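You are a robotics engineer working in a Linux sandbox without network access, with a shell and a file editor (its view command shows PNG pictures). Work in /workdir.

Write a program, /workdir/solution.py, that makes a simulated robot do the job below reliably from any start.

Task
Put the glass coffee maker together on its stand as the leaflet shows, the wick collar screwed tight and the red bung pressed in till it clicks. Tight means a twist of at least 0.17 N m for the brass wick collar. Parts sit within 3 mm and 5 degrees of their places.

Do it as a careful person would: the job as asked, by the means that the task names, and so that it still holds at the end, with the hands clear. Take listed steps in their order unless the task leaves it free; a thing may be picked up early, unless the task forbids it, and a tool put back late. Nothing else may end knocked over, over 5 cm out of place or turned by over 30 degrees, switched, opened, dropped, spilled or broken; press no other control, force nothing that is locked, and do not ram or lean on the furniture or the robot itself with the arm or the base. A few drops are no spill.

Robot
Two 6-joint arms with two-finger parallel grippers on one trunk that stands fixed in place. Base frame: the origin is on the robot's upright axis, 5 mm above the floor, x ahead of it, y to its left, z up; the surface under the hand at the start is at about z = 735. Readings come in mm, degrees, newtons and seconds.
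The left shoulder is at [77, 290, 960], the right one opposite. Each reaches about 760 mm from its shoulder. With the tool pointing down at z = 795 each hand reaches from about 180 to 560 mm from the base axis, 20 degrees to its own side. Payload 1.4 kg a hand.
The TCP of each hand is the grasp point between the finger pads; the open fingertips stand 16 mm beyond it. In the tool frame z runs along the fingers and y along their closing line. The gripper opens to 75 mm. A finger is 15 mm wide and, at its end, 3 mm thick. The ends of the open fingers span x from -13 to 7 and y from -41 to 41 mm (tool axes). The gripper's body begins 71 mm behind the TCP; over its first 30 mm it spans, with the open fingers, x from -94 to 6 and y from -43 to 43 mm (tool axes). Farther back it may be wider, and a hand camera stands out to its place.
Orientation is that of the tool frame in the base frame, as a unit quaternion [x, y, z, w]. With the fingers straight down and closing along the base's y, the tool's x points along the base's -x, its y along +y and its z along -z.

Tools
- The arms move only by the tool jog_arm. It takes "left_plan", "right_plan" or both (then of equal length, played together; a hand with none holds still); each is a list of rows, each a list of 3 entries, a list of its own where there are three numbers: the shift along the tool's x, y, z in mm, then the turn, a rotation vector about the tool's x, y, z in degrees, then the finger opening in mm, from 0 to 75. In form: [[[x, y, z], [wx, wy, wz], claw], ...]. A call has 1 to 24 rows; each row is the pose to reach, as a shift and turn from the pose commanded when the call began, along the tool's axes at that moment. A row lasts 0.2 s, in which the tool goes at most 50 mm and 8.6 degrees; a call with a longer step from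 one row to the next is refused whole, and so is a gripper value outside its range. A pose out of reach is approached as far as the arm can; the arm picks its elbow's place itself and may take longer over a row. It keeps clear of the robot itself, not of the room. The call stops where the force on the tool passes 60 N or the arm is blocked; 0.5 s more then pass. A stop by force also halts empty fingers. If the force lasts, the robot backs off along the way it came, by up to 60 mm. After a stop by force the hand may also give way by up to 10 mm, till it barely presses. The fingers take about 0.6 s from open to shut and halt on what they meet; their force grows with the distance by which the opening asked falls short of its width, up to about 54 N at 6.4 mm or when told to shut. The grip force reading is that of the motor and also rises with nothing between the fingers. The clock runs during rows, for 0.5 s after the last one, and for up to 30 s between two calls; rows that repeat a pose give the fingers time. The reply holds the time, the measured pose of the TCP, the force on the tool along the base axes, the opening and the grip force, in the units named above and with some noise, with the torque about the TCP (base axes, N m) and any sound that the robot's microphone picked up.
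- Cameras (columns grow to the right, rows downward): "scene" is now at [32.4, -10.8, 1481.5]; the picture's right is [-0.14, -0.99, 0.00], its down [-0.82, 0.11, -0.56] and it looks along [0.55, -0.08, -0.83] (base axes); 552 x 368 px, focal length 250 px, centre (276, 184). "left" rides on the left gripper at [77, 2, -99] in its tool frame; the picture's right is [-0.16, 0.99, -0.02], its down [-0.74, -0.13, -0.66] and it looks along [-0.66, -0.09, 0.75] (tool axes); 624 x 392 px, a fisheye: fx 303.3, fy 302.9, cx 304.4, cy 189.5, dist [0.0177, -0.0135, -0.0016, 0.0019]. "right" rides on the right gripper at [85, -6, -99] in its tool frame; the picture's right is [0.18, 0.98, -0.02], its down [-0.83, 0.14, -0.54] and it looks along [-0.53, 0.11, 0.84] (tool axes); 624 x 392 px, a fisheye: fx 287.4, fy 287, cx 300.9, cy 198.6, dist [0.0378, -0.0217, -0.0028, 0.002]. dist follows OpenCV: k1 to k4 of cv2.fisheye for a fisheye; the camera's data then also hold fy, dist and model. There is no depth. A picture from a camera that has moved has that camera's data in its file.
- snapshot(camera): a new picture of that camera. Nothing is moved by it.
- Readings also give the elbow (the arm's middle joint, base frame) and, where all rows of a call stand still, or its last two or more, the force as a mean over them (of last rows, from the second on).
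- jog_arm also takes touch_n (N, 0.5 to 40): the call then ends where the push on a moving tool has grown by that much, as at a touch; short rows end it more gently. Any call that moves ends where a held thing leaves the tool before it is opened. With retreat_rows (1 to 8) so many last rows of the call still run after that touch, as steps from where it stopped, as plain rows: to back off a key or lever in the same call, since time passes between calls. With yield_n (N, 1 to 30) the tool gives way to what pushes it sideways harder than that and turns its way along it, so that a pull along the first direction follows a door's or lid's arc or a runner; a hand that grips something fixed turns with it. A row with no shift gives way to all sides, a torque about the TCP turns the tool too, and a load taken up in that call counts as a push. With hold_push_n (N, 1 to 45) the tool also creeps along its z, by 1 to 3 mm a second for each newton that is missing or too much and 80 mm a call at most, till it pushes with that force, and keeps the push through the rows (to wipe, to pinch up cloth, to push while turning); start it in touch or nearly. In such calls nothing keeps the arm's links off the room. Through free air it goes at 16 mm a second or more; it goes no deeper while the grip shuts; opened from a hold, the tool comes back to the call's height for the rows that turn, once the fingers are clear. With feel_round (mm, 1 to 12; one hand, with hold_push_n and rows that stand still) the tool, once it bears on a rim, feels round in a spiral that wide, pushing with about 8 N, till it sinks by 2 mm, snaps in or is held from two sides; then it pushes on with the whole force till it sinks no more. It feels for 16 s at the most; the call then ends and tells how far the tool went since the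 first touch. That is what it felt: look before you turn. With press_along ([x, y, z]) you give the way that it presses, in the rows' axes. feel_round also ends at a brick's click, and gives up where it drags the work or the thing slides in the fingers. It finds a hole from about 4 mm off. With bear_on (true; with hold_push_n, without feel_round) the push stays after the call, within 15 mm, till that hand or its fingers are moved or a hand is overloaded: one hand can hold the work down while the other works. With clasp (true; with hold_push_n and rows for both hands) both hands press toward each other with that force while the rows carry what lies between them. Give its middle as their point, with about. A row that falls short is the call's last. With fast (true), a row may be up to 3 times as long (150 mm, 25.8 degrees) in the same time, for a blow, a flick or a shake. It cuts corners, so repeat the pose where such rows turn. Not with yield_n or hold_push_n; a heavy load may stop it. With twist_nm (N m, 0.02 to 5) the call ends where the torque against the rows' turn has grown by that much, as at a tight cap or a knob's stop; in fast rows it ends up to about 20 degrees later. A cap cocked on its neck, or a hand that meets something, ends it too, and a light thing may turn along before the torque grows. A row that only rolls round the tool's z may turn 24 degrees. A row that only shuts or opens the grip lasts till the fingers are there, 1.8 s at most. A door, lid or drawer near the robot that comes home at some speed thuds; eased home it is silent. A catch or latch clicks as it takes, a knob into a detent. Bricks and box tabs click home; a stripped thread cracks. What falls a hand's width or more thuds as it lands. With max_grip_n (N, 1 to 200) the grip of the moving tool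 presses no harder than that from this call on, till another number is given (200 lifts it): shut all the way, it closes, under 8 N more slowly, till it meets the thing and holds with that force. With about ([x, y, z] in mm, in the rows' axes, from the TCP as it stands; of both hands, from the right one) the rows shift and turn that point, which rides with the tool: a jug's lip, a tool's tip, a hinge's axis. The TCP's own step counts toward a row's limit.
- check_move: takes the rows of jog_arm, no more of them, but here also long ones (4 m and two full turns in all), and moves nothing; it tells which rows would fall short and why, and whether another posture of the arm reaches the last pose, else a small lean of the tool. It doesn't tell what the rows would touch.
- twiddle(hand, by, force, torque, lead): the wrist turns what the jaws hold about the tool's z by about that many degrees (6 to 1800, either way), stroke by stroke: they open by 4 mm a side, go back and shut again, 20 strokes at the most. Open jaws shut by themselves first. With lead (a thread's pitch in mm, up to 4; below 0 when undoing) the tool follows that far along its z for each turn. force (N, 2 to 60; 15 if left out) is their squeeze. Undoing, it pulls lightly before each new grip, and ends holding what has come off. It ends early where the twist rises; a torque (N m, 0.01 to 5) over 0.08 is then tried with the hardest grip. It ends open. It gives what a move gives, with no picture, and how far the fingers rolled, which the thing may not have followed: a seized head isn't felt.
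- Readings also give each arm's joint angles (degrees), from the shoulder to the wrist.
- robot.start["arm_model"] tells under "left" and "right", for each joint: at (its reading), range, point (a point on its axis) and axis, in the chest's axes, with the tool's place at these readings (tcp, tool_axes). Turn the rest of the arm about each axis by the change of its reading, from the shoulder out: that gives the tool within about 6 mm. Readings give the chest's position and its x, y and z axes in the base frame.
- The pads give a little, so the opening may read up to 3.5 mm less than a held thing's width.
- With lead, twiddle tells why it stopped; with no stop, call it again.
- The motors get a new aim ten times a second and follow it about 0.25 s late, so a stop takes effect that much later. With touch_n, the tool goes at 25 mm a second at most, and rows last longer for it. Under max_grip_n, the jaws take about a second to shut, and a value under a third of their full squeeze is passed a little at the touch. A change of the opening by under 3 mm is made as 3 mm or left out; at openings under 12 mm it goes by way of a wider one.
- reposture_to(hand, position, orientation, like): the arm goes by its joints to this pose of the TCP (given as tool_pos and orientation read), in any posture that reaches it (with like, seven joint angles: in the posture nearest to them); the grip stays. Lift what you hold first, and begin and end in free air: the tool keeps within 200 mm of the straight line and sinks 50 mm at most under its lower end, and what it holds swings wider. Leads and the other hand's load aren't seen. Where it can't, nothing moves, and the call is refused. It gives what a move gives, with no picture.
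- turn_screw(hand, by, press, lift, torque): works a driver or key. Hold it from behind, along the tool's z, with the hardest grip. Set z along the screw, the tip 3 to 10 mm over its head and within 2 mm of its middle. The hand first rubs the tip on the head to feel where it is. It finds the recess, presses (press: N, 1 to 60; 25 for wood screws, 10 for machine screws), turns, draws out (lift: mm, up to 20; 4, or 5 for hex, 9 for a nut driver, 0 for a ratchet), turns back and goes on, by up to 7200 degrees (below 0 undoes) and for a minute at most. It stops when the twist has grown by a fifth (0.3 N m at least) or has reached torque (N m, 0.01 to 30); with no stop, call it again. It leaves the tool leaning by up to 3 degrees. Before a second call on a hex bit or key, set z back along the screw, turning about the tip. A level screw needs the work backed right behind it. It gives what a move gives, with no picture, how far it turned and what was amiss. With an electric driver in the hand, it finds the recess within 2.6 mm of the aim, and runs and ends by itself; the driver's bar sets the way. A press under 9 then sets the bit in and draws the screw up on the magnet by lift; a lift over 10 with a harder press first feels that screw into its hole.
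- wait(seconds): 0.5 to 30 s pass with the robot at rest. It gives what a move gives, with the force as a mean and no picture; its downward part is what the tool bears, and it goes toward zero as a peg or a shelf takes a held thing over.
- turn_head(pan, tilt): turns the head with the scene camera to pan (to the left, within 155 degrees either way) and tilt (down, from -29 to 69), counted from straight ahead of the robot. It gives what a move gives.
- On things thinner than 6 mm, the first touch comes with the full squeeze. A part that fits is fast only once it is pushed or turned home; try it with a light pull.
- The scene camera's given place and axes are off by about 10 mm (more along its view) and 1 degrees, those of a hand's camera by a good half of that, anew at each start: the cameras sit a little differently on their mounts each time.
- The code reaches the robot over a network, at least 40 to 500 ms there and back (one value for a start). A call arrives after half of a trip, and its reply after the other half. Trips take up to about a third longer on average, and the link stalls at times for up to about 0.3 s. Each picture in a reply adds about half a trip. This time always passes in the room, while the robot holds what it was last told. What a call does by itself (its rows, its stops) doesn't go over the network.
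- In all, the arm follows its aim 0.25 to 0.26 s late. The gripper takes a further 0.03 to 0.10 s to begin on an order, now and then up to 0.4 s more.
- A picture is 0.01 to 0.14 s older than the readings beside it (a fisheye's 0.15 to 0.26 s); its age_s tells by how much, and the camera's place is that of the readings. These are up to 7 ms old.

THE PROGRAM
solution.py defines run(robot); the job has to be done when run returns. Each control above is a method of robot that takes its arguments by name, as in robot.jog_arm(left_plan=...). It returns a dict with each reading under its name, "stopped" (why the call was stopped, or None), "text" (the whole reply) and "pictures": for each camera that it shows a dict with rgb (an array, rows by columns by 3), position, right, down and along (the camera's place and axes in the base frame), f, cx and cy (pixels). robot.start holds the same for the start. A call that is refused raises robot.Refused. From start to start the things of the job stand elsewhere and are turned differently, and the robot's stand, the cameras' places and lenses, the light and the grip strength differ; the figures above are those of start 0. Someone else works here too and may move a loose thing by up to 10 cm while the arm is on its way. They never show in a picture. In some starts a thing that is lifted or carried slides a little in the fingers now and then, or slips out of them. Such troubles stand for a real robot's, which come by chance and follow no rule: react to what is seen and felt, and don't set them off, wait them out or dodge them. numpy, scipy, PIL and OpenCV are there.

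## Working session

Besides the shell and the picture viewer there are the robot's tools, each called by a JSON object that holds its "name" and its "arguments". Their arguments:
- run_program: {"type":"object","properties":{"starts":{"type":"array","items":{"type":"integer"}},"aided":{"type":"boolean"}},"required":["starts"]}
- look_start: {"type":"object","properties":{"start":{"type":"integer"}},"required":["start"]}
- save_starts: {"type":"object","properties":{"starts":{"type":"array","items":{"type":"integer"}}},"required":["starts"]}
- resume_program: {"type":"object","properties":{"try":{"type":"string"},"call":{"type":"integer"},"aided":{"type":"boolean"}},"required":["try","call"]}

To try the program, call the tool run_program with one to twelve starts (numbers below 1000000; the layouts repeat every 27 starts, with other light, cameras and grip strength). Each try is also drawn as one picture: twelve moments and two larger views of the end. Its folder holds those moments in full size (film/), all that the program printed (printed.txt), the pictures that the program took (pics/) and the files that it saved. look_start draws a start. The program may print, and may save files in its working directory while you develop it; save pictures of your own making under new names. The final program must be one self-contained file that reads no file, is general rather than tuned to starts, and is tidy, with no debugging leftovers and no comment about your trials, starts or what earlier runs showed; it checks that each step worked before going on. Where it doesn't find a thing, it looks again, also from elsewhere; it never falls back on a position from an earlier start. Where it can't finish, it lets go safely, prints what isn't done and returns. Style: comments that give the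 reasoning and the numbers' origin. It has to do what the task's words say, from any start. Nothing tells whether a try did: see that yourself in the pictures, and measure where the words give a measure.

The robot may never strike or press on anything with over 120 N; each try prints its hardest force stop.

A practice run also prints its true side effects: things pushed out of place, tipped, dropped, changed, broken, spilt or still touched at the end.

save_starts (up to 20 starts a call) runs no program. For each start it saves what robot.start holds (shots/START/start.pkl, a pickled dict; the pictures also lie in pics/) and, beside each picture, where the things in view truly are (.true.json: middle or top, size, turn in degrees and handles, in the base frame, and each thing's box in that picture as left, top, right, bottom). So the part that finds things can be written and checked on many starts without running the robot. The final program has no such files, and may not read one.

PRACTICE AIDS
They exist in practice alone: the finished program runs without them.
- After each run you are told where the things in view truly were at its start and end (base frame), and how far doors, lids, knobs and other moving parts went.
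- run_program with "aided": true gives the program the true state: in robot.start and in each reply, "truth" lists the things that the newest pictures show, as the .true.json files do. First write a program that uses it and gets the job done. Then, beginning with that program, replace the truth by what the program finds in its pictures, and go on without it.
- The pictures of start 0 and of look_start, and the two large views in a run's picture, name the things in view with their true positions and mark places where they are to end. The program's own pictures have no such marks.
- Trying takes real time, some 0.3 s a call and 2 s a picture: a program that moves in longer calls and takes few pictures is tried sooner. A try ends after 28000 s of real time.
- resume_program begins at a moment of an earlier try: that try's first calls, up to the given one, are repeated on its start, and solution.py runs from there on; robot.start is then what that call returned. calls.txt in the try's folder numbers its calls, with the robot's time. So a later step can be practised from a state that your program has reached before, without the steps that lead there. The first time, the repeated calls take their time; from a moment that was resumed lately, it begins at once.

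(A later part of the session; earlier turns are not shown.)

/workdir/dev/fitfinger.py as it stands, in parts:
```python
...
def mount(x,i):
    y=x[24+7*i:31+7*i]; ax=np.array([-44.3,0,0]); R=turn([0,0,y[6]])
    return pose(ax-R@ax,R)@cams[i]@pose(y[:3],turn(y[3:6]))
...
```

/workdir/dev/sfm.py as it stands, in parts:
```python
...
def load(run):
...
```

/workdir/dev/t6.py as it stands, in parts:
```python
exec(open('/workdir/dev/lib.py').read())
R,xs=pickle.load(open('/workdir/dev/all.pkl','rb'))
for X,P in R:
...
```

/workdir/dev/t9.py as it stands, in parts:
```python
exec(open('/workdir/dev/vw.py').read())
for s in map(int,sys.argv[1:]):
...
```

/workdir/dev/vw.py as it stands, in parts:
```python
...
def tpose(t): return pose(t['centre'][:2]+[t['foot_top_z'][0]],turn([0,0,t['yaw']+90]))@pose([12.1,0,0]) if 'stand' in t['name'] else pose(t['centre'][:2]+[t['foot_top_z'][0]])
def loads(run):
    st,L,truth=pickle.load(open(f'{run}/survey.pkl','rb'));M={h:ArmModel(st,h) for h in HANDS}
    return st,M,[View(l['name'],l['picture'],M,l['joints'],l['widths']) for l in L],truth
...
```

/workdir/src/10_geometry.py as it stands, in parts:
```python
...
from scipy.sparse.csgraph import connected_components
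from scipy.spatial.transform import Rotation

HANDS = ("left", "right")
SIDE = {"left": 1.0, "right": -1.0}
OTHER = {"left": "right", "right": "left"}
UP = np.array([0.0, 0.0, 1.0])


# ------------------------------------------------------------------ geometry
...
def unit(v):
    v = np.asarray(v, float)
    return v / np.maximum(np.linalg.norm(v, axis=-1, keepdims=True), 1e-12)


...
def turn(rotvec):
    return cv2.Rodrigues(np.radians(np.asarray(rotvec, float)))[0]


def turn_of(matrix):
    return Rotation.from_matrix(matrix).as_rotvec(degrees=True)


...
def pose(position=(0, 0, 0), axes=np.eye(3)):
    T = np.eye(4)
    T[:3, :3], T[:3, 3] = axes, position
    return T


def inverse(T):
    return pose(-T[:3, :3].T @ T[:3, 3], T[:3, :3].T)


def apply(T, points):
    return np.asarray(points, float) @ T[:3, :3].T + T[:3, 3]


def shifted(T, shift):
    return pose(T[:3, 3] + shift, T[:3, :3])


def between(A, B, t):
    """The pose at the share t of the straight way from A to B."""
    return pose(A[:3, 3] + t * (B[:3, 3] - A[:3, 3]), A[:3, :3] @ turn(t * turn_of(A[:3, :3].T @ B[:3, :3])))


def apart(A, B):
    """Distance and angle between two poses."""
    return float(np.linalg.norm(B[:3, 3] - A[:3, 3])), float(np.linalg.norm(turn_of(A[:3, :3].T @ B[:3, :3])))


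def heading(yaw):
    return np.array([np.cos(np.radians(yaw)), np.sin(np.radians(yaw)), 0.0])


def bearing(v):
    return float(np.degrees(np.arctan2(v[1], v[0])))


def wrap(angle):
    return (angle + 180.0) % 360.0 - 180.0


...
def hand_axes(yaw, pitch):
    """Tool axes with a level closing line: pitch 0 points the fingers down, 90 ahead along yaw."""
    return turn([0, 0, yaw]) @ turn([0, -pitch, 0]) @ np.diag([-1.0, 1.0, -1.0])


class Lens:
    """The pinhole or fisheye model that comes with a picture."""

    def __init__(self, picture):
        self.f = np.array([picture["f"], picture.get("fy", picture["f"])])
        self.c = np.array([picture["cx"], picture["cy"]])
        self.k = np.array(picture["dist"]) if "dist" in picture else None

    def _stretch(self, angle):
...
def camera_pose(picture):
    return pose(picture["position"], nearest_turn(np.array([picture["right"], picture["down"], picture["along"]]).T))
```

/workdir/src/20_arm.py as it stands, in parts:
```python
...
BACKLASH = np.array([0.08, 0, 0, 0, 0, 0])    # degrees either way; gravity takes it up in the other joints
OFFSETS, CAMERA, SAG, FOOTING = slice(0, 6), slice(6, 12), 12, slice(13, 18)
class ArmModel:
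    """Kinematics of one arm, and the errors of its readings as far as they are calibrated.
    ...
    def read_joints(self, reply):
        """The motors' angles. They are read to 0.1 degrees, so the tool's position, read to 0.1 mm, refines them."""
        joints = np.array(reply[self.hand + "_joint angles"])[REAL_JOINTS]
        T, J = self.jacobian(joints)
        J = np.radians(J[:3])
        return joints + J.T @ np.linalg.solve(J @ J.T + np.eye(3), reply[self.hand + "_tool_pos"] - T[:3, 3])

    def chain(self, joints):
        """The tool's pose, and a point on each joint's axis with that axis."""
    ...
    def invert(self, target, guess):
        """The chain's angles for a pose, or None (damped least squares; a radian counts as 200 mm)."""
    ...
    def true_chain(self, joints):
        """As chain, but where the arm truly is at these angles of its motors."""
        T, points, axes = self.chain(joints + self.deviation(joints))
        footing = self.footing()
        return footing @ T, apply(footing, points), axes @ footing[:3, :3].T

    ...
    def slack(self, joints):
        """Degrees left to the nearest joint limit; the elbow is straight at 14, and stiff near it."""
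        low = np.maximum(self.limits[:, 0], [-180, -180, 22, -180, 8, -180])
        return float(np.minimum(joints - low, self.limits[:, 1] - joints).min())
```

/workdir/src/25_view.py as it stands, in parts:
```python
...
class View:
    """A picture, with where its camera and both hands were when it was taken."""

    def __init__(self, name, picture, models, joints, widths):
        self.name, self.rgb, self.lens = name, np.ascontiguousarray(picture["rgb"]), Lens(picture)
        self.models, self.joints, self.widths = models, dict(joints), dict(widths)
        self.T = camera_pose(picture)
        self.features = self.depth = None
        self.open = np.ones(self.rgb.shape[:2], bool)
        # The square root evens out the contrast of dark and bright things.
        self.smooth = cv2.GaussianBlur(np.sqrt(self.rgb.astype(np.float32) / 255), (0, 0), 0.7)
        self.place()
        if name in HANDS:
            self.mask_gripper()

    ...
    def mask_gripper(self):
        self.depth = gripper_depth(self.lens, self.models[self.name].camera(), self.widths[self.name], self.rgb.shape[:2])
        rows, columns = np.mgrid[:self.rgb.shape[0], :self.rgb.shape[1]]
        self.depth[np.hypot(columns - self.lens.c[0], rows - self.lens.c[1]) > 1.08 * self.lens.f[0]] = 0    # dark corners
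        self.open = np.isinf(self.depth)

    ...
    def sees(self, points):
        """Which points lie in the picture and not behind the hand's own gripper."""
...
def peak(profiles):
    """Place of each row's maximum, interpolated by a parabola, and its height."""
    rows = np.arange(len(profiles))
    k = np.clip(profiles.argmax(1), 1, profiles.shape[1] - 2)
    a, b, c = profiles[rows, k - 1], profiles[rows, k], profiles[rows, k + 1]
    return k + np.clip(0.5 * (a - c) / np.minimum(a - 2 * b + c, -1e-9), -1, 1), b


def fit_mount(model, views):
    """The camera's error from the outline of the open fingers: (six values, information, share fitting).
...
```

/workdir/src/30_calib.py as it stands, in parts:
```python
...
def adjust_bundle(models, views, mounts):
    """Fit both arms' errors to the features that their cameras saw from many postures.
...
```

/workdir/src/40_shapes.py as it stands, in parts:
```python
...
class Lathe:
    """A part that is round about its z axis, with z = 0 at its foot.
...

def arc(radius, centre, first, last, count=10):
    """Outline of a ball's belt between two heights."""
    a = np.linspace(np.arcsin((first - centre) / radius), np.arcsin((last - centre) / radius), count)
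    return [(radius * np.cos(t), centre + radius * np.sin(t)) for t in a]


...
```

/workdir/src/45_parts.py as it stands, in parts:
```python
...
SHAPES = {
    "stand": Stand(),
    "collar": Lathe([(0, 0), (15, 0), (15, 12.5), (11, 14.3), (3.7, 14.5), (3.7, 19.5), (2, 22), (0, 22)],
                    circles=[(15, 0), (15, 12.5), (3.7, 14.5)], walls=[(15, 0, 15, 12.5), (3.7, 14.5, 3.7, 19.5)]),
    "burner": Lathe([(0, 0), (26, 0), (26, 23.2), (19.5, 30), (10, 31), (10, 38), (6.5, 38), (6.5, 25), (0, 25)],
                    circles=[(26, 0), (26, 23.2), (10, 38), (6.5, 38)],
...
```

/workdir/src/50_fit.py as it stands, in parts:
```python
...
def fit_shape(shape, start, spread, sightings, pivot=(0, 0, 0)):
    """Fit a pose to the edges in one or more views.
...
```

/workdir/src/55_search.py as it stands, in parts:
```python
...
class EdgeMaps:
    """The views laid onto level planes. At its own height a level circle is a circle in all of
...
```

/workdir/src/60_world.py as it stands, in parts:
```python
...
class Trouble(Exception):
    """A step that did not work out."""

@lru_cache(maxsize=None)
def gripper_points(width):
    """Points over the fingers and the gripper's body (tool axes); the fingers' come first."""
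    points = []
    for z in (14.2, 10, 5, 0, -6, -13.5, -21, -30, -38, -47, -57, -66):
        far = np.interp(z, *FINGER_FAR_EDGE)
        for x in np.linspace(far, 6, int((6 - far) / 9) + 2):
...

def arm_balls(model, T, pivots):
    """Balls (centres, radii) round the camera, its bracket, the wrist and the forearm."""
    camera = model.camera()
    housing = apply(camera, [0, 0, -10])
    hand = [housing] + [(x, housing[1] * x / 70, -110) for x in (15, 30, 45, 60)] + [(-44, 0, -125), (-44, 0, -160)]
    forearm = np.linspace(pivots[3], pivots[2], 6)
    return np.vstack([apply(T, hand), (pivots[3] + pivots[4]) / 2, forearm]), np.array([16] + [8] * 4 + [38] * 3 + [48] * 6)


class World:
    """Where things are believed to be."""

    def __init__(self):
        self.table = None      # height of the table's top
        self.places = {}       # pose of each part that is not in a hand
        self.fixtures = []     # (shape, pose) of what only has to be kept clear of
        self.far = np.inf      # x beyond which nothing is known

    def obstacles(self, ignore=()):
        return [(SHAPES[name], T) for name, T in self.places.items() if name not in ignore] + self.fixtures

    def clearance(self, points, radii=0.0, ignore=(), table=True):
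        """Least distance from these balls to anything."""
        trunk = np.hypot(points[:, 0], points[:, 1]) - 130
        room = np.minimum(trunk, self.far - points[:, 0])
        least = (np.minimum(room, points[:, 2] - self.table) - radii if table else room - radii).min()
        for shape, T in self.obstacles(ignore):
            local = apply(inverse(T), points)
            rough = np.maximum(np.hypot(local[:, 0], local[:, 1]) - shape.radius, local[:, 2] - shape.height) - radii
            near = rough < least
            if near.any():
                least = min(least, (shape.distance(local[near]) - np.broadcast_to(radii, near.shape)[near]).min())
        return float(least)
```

```bash
cd /workdir && python3 - <<'E'
s=open('src/10_geometry.py').read()
s=s.replace("from scipy.spatial.transform","from scipy.spatial import cKDTree\nfrom scipy.spatial.transform")
s=s.replace("UP = np.array([0.0, 0.0, 1.0])\n","UP = np.array([0.0, 0.0, 1.0])\nBASE = np.eye(4)\n")
s=s.replace('''def heading(yaw):''','''def spun(T, angle):
    """T after a turn about its own z axis."""
    return T @ pose(axes=turn([0, 0, angle]))


def heading(yaw):''')
s=s.replace('''class Lens:''','''def hand_yaw(T):
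    return bearing(np.cross(T[:3, 1], UP))


class Lens:''')
open('src/10_geometry.py','w').write(s)

s=open('src/25_view.py').read()
s=s.replace("def __init__(self, name, picture, models, joints, widths):","def __init__(self, name, picture, models, joints, widths, loads=()):")
s=s.replace("self.models, self.joints, self.widths = models, dict(joints), dict(widths)","self.models, self.joints, self.widths, self.loads = models, dict(joints), dict(widths), dict(loads)")
open('src/25_view.py','w').write(s)

s=open('src/40_shapes.py').read()
s=s.replace('''def arc(''','''def cylinder(radius, height):
    return Lathe([(0, 0), (radius, 0), (radius, height), (0, height)], [], [])


def arc(''')
open('src/40_shapes.py','w').write(s)

s=open('src/60_world.py').read()
a=s.index('class World:')
s=s[:a]+'''class World:
    """Where things are believed to be."""

    def __init__(self):
        # Until the table has been seen, everything below this height counts as taken: the tallest
        # part, the funnel in its rack, stands 207 mm above a table at about 735.
        self.table = 960.0
        self.places = {}       # pose of each part that is not in a hand
        self.loose = set()     # the parts that stand free on the table
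        self.fixtures = []     # (shape, pose) of the rack, which only has to be kept clear of
        self.clutter = None    # points seen on other things, such as the leaflet

    def obstacles(self, ignore=()):
        return [(SHAPES[name], T) for name, T in self.places.items() if name not in ignore] + self.fixtures

    def clearance(self, points, radii=0.0, ignore=(), table=True):
        """Least distance from these balls to anything."""
        room = np.hypot(points[:, 0], points[:, 1]) - 130    # the trunk
        if table:
            room = np.minimum(room, points[:, 2] - self.table)
        if self.clutter is not None:    # a thing may reach 30 mm beyond the features on it
            room = np.minimum(room, self.clutter.query(points, distance_upper_bound=150)[0] - 30)
        least = (room - radii).min()
        for shape, T in self.obstacles(ignore):
            local = apply(inverse(T), points)
            rough = np.maximum(np.hypot(local[:, 0], local[:, 1]) - shape.radius, local[:, 2] - shape.height) - radii
            near = rough < least
            if near.any():
                least = min(least, (shape.distance(local[near]) - np.broadcast_to(radii, near.shape)[near]).min())
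        return float(least)
'''
open('src/60_world.py','w').write(s)
E
cat > src/70_rig.py <<'E'


# ------------------------------------------------------------------- moving

OPEN = 75.0
ROWS = 24       # the most that a call takes
MARGIN = 22.0   # kept from things on the way: fast moves trail and cut corners by up to 15 mm
# From how the joints trail their aims, in free air and when bearing on the table: the springs
# (80 and 10 N m a radian, here per degree) and the degrees that friction holds each joint back.
STIFFNESS = np.radians([80, 80, 80, 10, 10, 10])
FRICTION = np.array([0.13, 0.3, 0.2, 0.17, 0.18, 0.17])


class Rig:
    """The robot as calibrated: where its hands truly are, and how to bring them somewhere."""

    def __init__(self, robot, world):
        self.robot, self.world, self.reply = robot, world, robot.start
        self.models = {hand: ArmModel(robot.start, hand) for hand in HANDS}
        self.motors = {hand: self.models[hand].read_joints(robot.start) for hand in HANDS}
        self.aim = dict(self.motors)
        self.aim_unsure = dict.fromkeys(HANDS, False)
        # Per joint: the backlash taken up, and what the aim is ahead for friction and for the load.
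        self.play, self.drag, self.bias = ({hand: np.zeros(6) for hand in HANDS} for _ in range(3))
        self.opening = dict.fromkeys(HANDS, OPEN)    # as last ordered
        self.loads = {}                              # per hand, the held part's name and pose in the tool frame

    def call(self, name, **arguments):
        self.reply = getattr(self.robot, name)(**arguments)
        for hand in HANDS:
            motors = self.models[hand].read_joints(self.reply)
            self.play[hand] = np.clip(self.play[hand] + motors - self.motors[hand], -BACKLASH, BACKLASH)
            self.motors[hand] = motors
        return self.reply

    def joints(self, hand):
        return self.motors[hand] - self.play[hand]

    def tool(self, hand):
        return self.models[hand].true_chain(self.joints(hand))[0]

    def held(self, hand):
        """Pose of the part in the hand."""
        return self.tool(hand) @ self.loads[hand][1]

    def width(self, hand):
        return self.reply[hand + "_width"]

    def look(self, hand):
        self.call("wait", seconds=0.5)    # a picture is up to 0.26 s old, so the arm must have been still
        picture, model = self.robot.snapshot(camera=hand)["pictures"][hand], self.models[hand]
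        # The camera's place is given more finely than the joints' angles.
        self.motors[hand] = model.invert(camera_pose(picture) @ inverse(model.mount), self.motors[hand])
        return View(hand, picture, self.models, {h: self.joints(h) for h in HANDS}, {h: self.width(h) for h in HANDS}, self.loads)

    # ---- what is free

    def solve(self, hand, T, guess=None, slack=3.0):
        """Motor angles for a true pose that keep off the joints' limits, or None."""
        model = self.models[hand]
        if guess is None:
            # Elbow up, arm turned toward the target, wrist rolled to the hand's heading.
            azimuth = bearing(T[:3, 3] - model.base)
            guess = [azimuth * model.axes[0][2], 35, 95, 0, 90, np.clip(wrap(hand_yaw(T) - azimuth), -100, 100)]
        joints = model.solve(T, guess)
        return joints if joints is not None and model.slack(joints) >= slack else None

    def clearance(self, hand, joints, width=None, ignore=(), load=True):
        """Least distance of the arm and what it holds from the room and the other arm."""
        model = self.models[hand]
        T, pivots, _ = model.true_chain(joints)
        points = gripper_points(round(self.width(hand) if width is None else width))
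        if load and hand in self.loads:
            name, grip = self.loads[hand]
            points = np.vstack([points, apply(grip, SHAPES[name].surface)])
        centres, radii = arm_balls(model, T, pivots)
        points, radii = np.vstack([centres, apply(T, points)]), np.r_[radii, np.zeros(len(points))]
        return min(self.arm_gap(OTHER[hand], self.motors[OTHER[hand]], points, radii), self.world.clearance(points, radii, ignore))

    def arm_gap(self, hand, joints, points, radii):
        """Least distance from some balls to an arm in a posture, and to what it holds."""
        T, pivots, _ = self.models[hand].true_chain(joints)
        centres, sizes = arm_balls(self.models[hand], T, pivots)
        gaps = (np.linalg.norm(points[:, None] - centres, axis=-1) - sizes).min(1)
        gaps = np.minimum(gaps, gripper_tree(round(self.width(hand))).query(apply(inverse(T), points), distance_upper_bound=200)[0] - 3)
        if hand in self.loads:
            name, grip = self.loads[hand]
            gaps = np.minimum(gaps, SHAPES[name].distance(apply(inverse(T @ grip), points)))
        return float((gaps - radii).min())

    def route(self, hand, goal):
        """Postures that lead to the goal: straight if that is free, else over and behind things."""
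        start, model = self.motors[hand], self.models[hand]
        ends = np.array([model.true_chain(joints)[0][:3, 3] for joints in (start, goal)])
        tight = np.array([self.clearance(hand, joints) for joints in (start, goal)])
        tight = tight - 0.3 * np.abs(tight) - 1

        def is_free(first, last):
            # The margin asked for grows with the distance from the ends, where it may be tight.
            sweep = np.abs(np.radians(last - first)) @ [700, 700, 500, 300, 220, 130]    # mm that any point moves at most
            share = 0.0
            while share < 1:
                joints = first + share * (last - first)
                room = self.clearance(hand, joints)
                if room < min(MARGIN, *(tight + 0.15 * np.linalg.norm(ends - model.true_chain(joints)[0][:3, 3], axis=1))):
                    return False
                share += np.clip(room - MARGIN / 2, 8.0, 80.0) / max(sweep, 1e-6)
            return True

        def detours(joints):
            T = model.true_chain(joints)[0]
            back = unit((model.base - T[:3, 3]) * [1, 1, 0])
            for up, behind in ((50, 0), (0, 60), (70, 60), (130, 20), (0, 150), (130, 110), (220, 40), (220, 140), (320, 80), (320, 200)):
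                via = self.solve(hand, shifted(T, up * UP + behind * back), joints)
                if via is not None and is_free(joints, via):
                    yield via

        if is_free(start, goal):
            return [goal]
        ways = [[a, b, goal] for a, b in product([start, *detours(start)], [goal, *detours(goal)])]
        for way in sorted(ways, key=lambda way: np.abs(np.diff([start] + way, axis=0))[:, :4].sum()):
            if is_free(way[0], way[1]):
                return way
        return None

    # ---- moves

    def jog(self, hand, aims, **options):
        """Send postures as rows; False if the robot stopped. Rows count from the last aim, so that is kept track of."""
        model = self.models[hand]
        for first in range(0, len(aims), ROWS):
            origin, batch = inverse(model.chain(self.aim[hand])[0]), aims[first:first + ROWS]
            steps = [origin @ model.chain(aim)[0] for aim in batch]
            rows = [[T[:3, 3].tolist(), turn_of(T[:3, :3]).tolist(), self.opening[hand]] for T in steps]
            reply = self.call("jog_arm", **{hand + "_plan": rows}, **options)
            self.aim[hand] = batch[-1]
            if reply["stopped"] or any("out of reach" in key for key in reply):
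                # The robot has put its aim about where the arm is.
                self.aim[hand], self.aim_unsure[hand] = self.motors[hand], True
                return False
        return True

    def sweep(self, hand, aims, pace):
        """Rows through these aims at so many mm each (a fifth as many degrees), easing in and out if fast."""
        marks = np.vstack([aims[:1]] + [np.linspace(a, b, int(np.abs(b - a).max() / 3) + 2)[1:] for a, b in zip(aims[:-1], aims[1:])])
        poses = [self.models[hand].chain(mark)[0] for mark in marks]
        length = np.cumsum([0] + [max(distance, 5 * angle, 1e-6) for distance, angle in map(apart, poses[:-1], poses[1:])])
        weights = np.ones(int(length[-1] / pace) + 1)
        if pace > 12 and length[-1] > 12:
            weights = np.r_[0.4, weights, 0.4]
        along = np.cumsum(weights) / weights.sum() * length[-1]
        return list(np.stack([np.interp(along, length, angles) for angles in marks.T], 1))

    def lead(self, hand, postures):
        """Aims that bring the motors to these postures: each joint's is ahead by what its friction takes."""
        aims, last = [], self.motors[hand]
        for posture in postures:
            self.drag[hand] = np.where(np.abs(posture - last) > 0.05, FRICTION * np.sign(posture - last), self.drag[hand])
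            aims.append(posture + self.bias[hand] + self.drag[hand])
            last = posture
        return aims

    def adapt(self, hand):
        """In free air, what the arm is still off its aim comes from its load: allow for it from now on."""
        if self.aim_unsure[hand]:
            self.aim[hand], self.aim_unsure[hand] = self.motors[hand] + self.bias[hand] + self.drag[hand], False
        lag = self.aim[hand] - self.motors[hand] - self.drag[hand]
        self.bias[hand] = self.bias[hand] + 0.6 * (lag - self.bias[hand])

    def travel(self, hand, goal, way=None):
        """Bring the arm to a posture by a free way."""
        way = way or self.route(hand, goal)
        if way is None:
            raise Trouble(f"no free way for the {hand} arm")
        aims, pace = [self.aim[hand]] + self.lead(hand, way), 24 if hand in self.loads else 38
        rows = [row for leg in zip(aims[:-1], aims[1:]) for row in self.sweep(hand, np.array(leg), pace)]
        if not self.jog(hand, rows) or np.abs(self.motors[hand] - goal).max() > 6:
            raise Trouble(f"the {hand} arm did not get through")
        self.adapt(hand)

    def follow(self, hand, poses, pace, force=(0, 0, 0), point=(0, 0, 0), **options):
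        """Go through true poses while bearing with a force at a point of the tool frame.

        The joints are springs of very unlike stiffness, so an aim straight beyond the point would
        push askew. Each joint's aim is instead ahead by just the torque that the force asks of it.
        """
        postures, torques = [self.motors[hand]], []
        for target in poses:
            joints = self.solve(hand, target, postures[-1], slack=-3)
            if joints is None:
                raise Trouble(f"out of the {hand} arm's reach")
            T, pivots, axes = self.models[hand].true_chain(joints)
            postures.append(joints + self.play[hand])
            torques.append(np.cross(axes, apply(T, point) - pivots) @ force / 1000)
        aims = np.array(self.lead(hand, postures[1:])) + np.array(torques) / STIFFNESS
        return self.jog(hand, self.sweep(hand, np.vstack([self.aim[hand], aims]), pace), **options)

    def move(self, hand, target, pace=10.0, free=True):
        """Go straight to a true pose; free says that nothing is touched there."""
        start = self.tool(hand)
        distance, angle = apart(start, target)
        count = int(max(distance / 10, angle / 5)) + 1
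        if not self.follow(hand, [between(start, target, (n + 1) / count) for n in range(count)], pace):
            raise Trouble(f"the {hand} hand was stopped")
        if free:
            self.adapt(hand)

    def settle(self, hand, target, tolerance=0.7):
        """The joints stick and slip by about a millimetre, so try until the tool is near enough."""
        for attempt in range(8):
            distance, angle = apart(self.tool(hand), target)
            if max(distance, angle) < tolerance * (1 + 0.1 * attempt):
                return
            self.move(hand, target)

    def grip(self, hand, opening, **options):
        """Order an opening, wait for the fingers and return the width that they reach."""
        self.opening[hand] = float(opening)
        self.jog(hand, [self.aim[hand]] * 4, **options)
        return self.width(hand)
E
python3 - <<'E'
s=open('/workdir/src/60_world.py').read()
s=s.replace('''def arm_balls(''','''@lru_cache(maxsize=None)
def gripper_tree(width):
    return cKDTree(gripper_points(width))


def arm_balls(''')
open('/workdir/src/60_world.py','w').write(s)
E
cat > src/80_sight.py <<'E'


# ------------------------------------------------------------------ looking

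# The left hand's poses (x, y, z, yaw, pitch; mirrored for the right) from which the table is first
# seen. They stay above everything, and vary every joint so that its offset shows.
SURVEY = [(300, 470, 1030, -35, 20), (250, 330, 1030, -5, 5), (400, 380, 1030, -35, 20), (380, 300, 1090, -30, 60),
          (330, 230, 1120, -10, 30), (500, 200, 1040, -25, 35), (520, 50, 1070, 10, 55), (400, 100, 1030, 15, 20),
          (330, 0, 1040, -65, 20), (270, 130, 1030, -20, 10), (260, 220, 1030, 25, 12)]
REST = (250, 450, 1020, -10, 25)                 # out of the other arm's way, off the table
TABLE_AREA = ((220, -560), (720, 520))           # all of the table that the hands reach
TABLE_HEIGHTS = np.arange(708, 765, 3)           # 735, give or take the robot's stand and the calibration
# The rack, measured from pictures: the height of each part's foot in it, its posts' radius and
# height, and their distance.
RACK_FOOT = {"funnel": 15.0, "rod": 17.0}
RACK_POSTS = {"funnel": cylinder(15, 114), "rod": cylinder(12, 45)}
RACK_BOARD, RACK_SPAN = cylinder(40, 17), 90.0


def hand_pose(hand, x, y, z, yaw, pitch):
    return pose([x, y * SIDE[hand], z], hand_axes(yaw * SIDE[hand], pitch))


def middle(name, T):
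    return apply(T, [0, 0, SHAPES[name].height / 2])


def nearest_views(views, point, count):
    seeing = [view for view in views if view.sees(point[None])[0]]
    return sorted(seeing, key=lambda view: np.linalg.norm(view.T[:3, 3] - point))[:count]


class Sight:
    """Finding the parts, and measuring them with the hands' cameras."""

    def __init__(self, rig):
        self.rig, self.world = rig, rig.world

    def sighting(self, view, name, frame=BASE):
        held = [(SHAPES[part], view.hands[hand] @ grip) for hand, (part, grip) in view.loads.items() if part != name]
        return view, frame, self.world.obstacles([name]) + held

    def fit(self, name, start, spread, views):
        return fit_shape(SHAPES[name], start, spread, [self.sighting(view, name) for view in views])

    def rest(self, hand):
        if apart(self.rig.tool(hand), hand_pose(hand, *REST))[0] > 30:
            self.rig.travel(hand, self.rig.solve(hand, hand_pose(hand, *REST)))

    # ---- the first look

    def tour(self):
        """Views from all the survey's poses, one arm after the other."""
        views = []
        for hand in HANDS:
            self.rest(hand)
        for hand in HANDS:
            for place in SURVEY:
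                joints = self.rig.solve(hand, hand_pose(hand, *place), slack=0)
                if joints is not None:
                    self.rig.travel(hand, joints)
                    views.append(self.rig.look(hand))
            self.rest(hand)
        return views

    def survey(self):
        rig = self.rig
        for hand in HANDS:
            start = rig.tool(hand)[:3, 3]
            rig.move(hand, pose([*start[:2], max(start[2], 1020)], hand_axes(0, 20)), pace=25)
        views = self.tour()
        self.find_parts(views, self.calibrate(views))

    def calibrate(self, views):
        """Returns the points of the room that were seen."""
        models = self.rig.models
        mounts = {hand: fit_mount(models[hand], [view for view in views if view.name == hand]) for hand in HANDS}
        for hand in HANDS:
            models[hand].error[CAMERA] = mounts[hand][0]
        for view in views:
            view.place()
            view.mask_gripper()
        points, sightings = adjust_bundle(models, views, mounts)
        if min(sightings.values()) < 150 or min(mount[2] for mount in mounts.values()) < 0.6:
            raise Trouble("the cameras could not be calibrated")
        return points

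    def find_parts(self, views, points):
        world, maps = self.world, EdgeMaps(views, *TABLE_AREA)
        # A part also answers to another's circles, but less well than that one does itself.
        found, peaks = {}, [(*peak, name) for name in MARKS for peak in maps.peaks(name, TABLE_HEIGHTS, 4)]
        for score, place, name in sorted(peaks, key=lambda peak: -peak[0]):
            if score > 0.25 and name not in found and all(np.linalg.norm(place - other) > 40 for other in found.values()):
                found[name] = place
        if len(found) < len(MARKS):
            raise Trouble("cannot find the " + " and the ".join(set(MARKS) - set(found)))
        found["funnel"][2] += RACK_FOOT["funnel"]
        world.places = {name: pose(place) for name, place in found.items()}

        def best_of(name, starts, spread):
            fits = [self.fit(name, T, spread, nearest_views(views, middle(name, T), 5)) for T in starts]
            world.places[name] = max(fits, key=lambda fit: fit.share * fit.count).T

        def refine(rise):
            for name, T in world.places.items():
                spread = [2, 2, rise, 0, 0, 2 * (name == "stand")]
                world.places[name] = self.fit(name, T, spread, nearest_views(views, middle(name, T), 10)).T

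        best_of("stand", [spun(world.places["stand"], yaw) for yaw in range(0, 360, 15)], [1, 1, 1.5, 0, 0, 6])
        best_of("rod", [pose(found["funnel"] + RACK_SPAN * heading(yaw)) for yaw in range(0, 360, 10)], [6, 6, 2, 0, 0, 0])
        refine(3)
        points = apply(self.level(), points)
        for view in views:
            view.place()
        refine(0.3)
        world.loose = set(world.places) - {"stand", *RACK_POSTS}
        feet = {name: np.r_[world.places[name][:2, 3], world.table] for name in RACK_POSTS}
        world.fixtures = [(RACK_POSTS[name], pose(foot)) for name, foot in feet.items()]
        world.fixtures += [(RACK_BOARD, pose(foot)) for foot in np.linspace(*feet.values(), 3)]
        # What else stands on the table shows as features in company; a lone one is a false match.
        points = points[(points[:, 2] > world.table + 20) & (np.abs(points[:, :2]).max(1) < 950)]
        points = points[[world.clearance(point[None], table=False) > 25 for point in points]]
        points = points[cKDTree(points).query(points, 4)[0][:, 3] < 50]
        world.clutter = cKDTree(points) if len(points) else None

    def level(self):
        """The features leave a common tilt of both arms open; the parts' feet, on a level table, settle it."""
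        world = self.world
        feet = np.array([T[:3, 3] - RACK_FOOT.get(name, 0) * UP for name, T in world.places.items()])
        centre = feet.mean(0)
        slope = np.linalg.lstsq(feet[:, :2] - centre[:2], feet[:, 2] - centre[2], rcond=None)[0]
        R = turn(np.degrees([-slope[1], slope[0], 0]))
        change = pose(centre - R @ centre, R)
        for model in self.rig.models.values():
            footing = change @ model.footing()
            model.error[FOOTING] = np.r_[apply(footing, model.points[0]) - model.points[0], turn_of(footing[:3, :3])[:2]]
        world.table = centre[2]
        for name, T in world.places.items():
            world.places[name] = pose([*T[:2, 3], world.table + RACK_FOOT.get(name, 0)], T[:3, :3])
        return change
E
cat >> dev/vw.py <<'E'
def offline(s):
    run=glob.glob(f'runs/01[45]_start{s}')[0];st,L,truth=pickle.load(open(f'{run}/survey.pkl','rb'))
    r=Rig(type('R0',(),dict(start=st)),World());V=[View(l['name'],l['picture'],r.models,l['joints'],l['widths']) for l in L]
    return r,Sight(r),V,truth
def align(A,B):
    a,b=A.mean(0),B.mean(0);c=((A-a)[:,0]+1j*(A-a)[:,1]).conj()@((B-b)[:,0]+1j*(B-b)[:,1]);R=turn([0,0,np.degrees(np.angle(c))]);return pose(b-R@a,R)
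E
cat > dev/t10.py <<'E'
exec(open('/workdir/dev/vw.py').read())
for s in map(int,sys.argv[1:]):
    r,S,V,truth=offline(s);t=time.time();S.find_parts(V,S.calibrate(V));w=r.world
    N=list(w.places);A=np.array([w.places[n][:3,3] for n in N]);B=np.array([tpose(truth[n])[:3,3] for n in N]);G=align(A,B);e=apply(G,A)-B
    print(s,'%.0fs'%(time.time()-t),'xy err',np.hypot(*e.T[:2]).round(1),'yaw %.1f'%wrap(bearing((G@w.places['stand'])[:3,0])-truth['stand']['yaw']-90),'tilt',[r.models[h].error[16:].round(1).tolist() for h in HANDS],'clutter',w.clutter.n,w.clutter.data.min(0).round(),flush=True)
    pickle.dump(({h:r.models[h].error for h in HANDS},w.places,w.table,w.clutter.data),open(f'dev/w{s}.pkl','wb'))
    if s in (0,5):
        X,P=pickle.load(open('dev/all.pkl','rb'))[0][(0,5).index(s)]
        for h in HANDS:
            m=ArmModel(r.robot.start,h);m.error[:]=X[h][:18];o=[]
            for p,pt in (([350,100,750],0),([450,200,750],30),([550,0,760],45),([520,0,950],45),([520,0,1120],70),([560,350,850],60)):
                p=np.array(p)*[1,SIDE[h],1];q=r.solve(h,pose(p,hand_axes(bearing(p-m.base),pt)));a,b=G@r.models[h].true_chain(q)[0],m.true_chain(q)[0];o.append((a[:3,3]-b[:3,3]).round(1).tolist()+[round(apart(a,b)[1],2)])
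            print('  ',h,o)
E
(python3 dev/t10.py 0 1 2 3 4 5 6 > /tmp/a.txt 2>&1 & python3 dev/t10.py 7 8 9 10 11 12 13 > /tmp/b.txt 2>&1; wait); cat /tmp/a.txt /tmp/b.txt
```

```text
0 52s xy err [0.9 0.9 0.6 0.5 1.8 1.  1.1 1.1] yaw 0.2 tilt [[-0.1, -0.4], [0.2, -0.5]] clutter 438 [ 331. -496.  750.]
   left [[0.8, 0.5, 1.0, 0.58], [1.1, 0.8, 0.0, 0.51], [1.1, 0.6, -0.2, 0.49], [3.1, 0.9, 0.2, 0.5], [4.7, 1.4, 0.5, 0.47], [2.1, 1.5, -1.0, 0.45]]
   right [[-1.7, -0.1, 2.2, 0.43], [-2.1, -0.5, 1.8, 0.37], [-1.3, -0.8, 0.8, 0.33], [0.7, -0.4, 0.9, 0.33], [2.2, -0.3, 1.1, 0.32], [-1.8, -0.7, 1.1, 0.44]]
1 54s xy err [0.4 0.4 0.3 0.4 0.6 0.9 0.5 0.6] yaw -0.2 tilt [[-0.1, -0.6], [-0.2, -1.8]] clutter 401 [350. -51. 753.]
2 51s xy err [0.2 0.3 0.6 0.2 0.9 0.8 0.4 0.9] yaw -0.1 tilt [[-0.1, -0.7], [0.0, -1.2]] clutter 309 [ 354. -451.  750.]
3 52s xy err [1.1 0.5 0.5 0.9 0.3 0.2 0.5 1. ] yaw -0.3 tilt [[-0.1, -0.8], [0.1, -0.3]] clutter 340 [285. -44. 755.]
4 52s xy err [1.  0.2 1.5 0.8 1.8 0.3 0.5 1.4] yaw 0.6 tilt [[-0.3, -0.7], [-0.1, -0.6]] clutter 379 [345. 104. 751.]
5 49s xy err [0.7 0.3 0.4 0.3 1.3 0.7 1.  0.9] yaw 0.4 tilt [[0.2, -0.6], [0.2, -1.1]] clutter 397 [649. -48. 744.]
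   left [[-0.9, 1.1, 2.4, 0.57], [-1.4, 1.4, 1.8, 0.54], [-1.0, 1.7, 0.0, 0.61], [1.8, 1.4, 0.4, 0.61], [3.9, 1.4, 0.7, 0.59], [-0.7, 1.6, 0.4, 0.58]]
   right [[1.1, 1.2, -0.7, 0.38], [1.9, 1.2, -1.4, 0.36], [1.1, 1.8, -1.4, 0.32], [2.0, 1.4, -0.9, 0.32], [2.8, 1.1, -0.8, 0.32], [3.0, 0.8, -1.9, 0.32]]
6 51s xy err [1.  1.  0.2 0.7 0.1 0.8 0.8 0.3] yaw -0.6 tilt [[0.0, -0.8], [-0.1, -1.1]] clutter 402 [ 238. -484.  752.]
7 53s xy err [0.5 0.8 1.4 0.3 0.2 1.4 0.4 0.8] yaw -0.2 tilt [[-0.3, -0.9], [-0.2, -0.1]] clutter 229 [682.  42. 761.]
8 54s xy err [0.4 0.5 0.3 0.3 1.2 0.5 0.6 1.4] yaw 0.5 tilt [[-0.0, -0.5], [0.0, -1.0]] clutter 326 [ 251. -434.  750.]
9 53s xy err [0.7 0.7 0.1 1.1 0.9 0.7 0.3 1.2] yaw -0.3 tilt [[-0.1, -0.9], [0.2, -0.8]] clutter 377 [655.   6. 757.]
10 51s xy err [0.1 0.5 0.8 1.3 0.6 0.3 0.8 1.2] yaw -0.4 tilt [[0.0, -1.0], [0.1, -0.7]] clutter 352 [ 347. -476.  746.]
11 51s xy err [0.1 0.7 1.8 0.9 0.8 0.6 1.  1.2] yaw -0.6 tilt [[-0.4, -0.1], [0.0, -0.9]] clutter 283 [ 251. -482.  754.]
12 51s xy err [0.4 0.8 0.9 0.3 1.5 1.1 0.6 0.2] yaw -0.4 tilt [[-0.0, -0.9], [-0.1, -0.7]] clutter 448 [358.  73. 750.]
13 50s xy err [0.2 0.5 0.3 0.7 0.8 0.4 0.8 0.1] yaw 0.1 tilt [[0.0, -1.6], [-0.0, -0.9]] clutter 271 [254. 146. 752.]
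```

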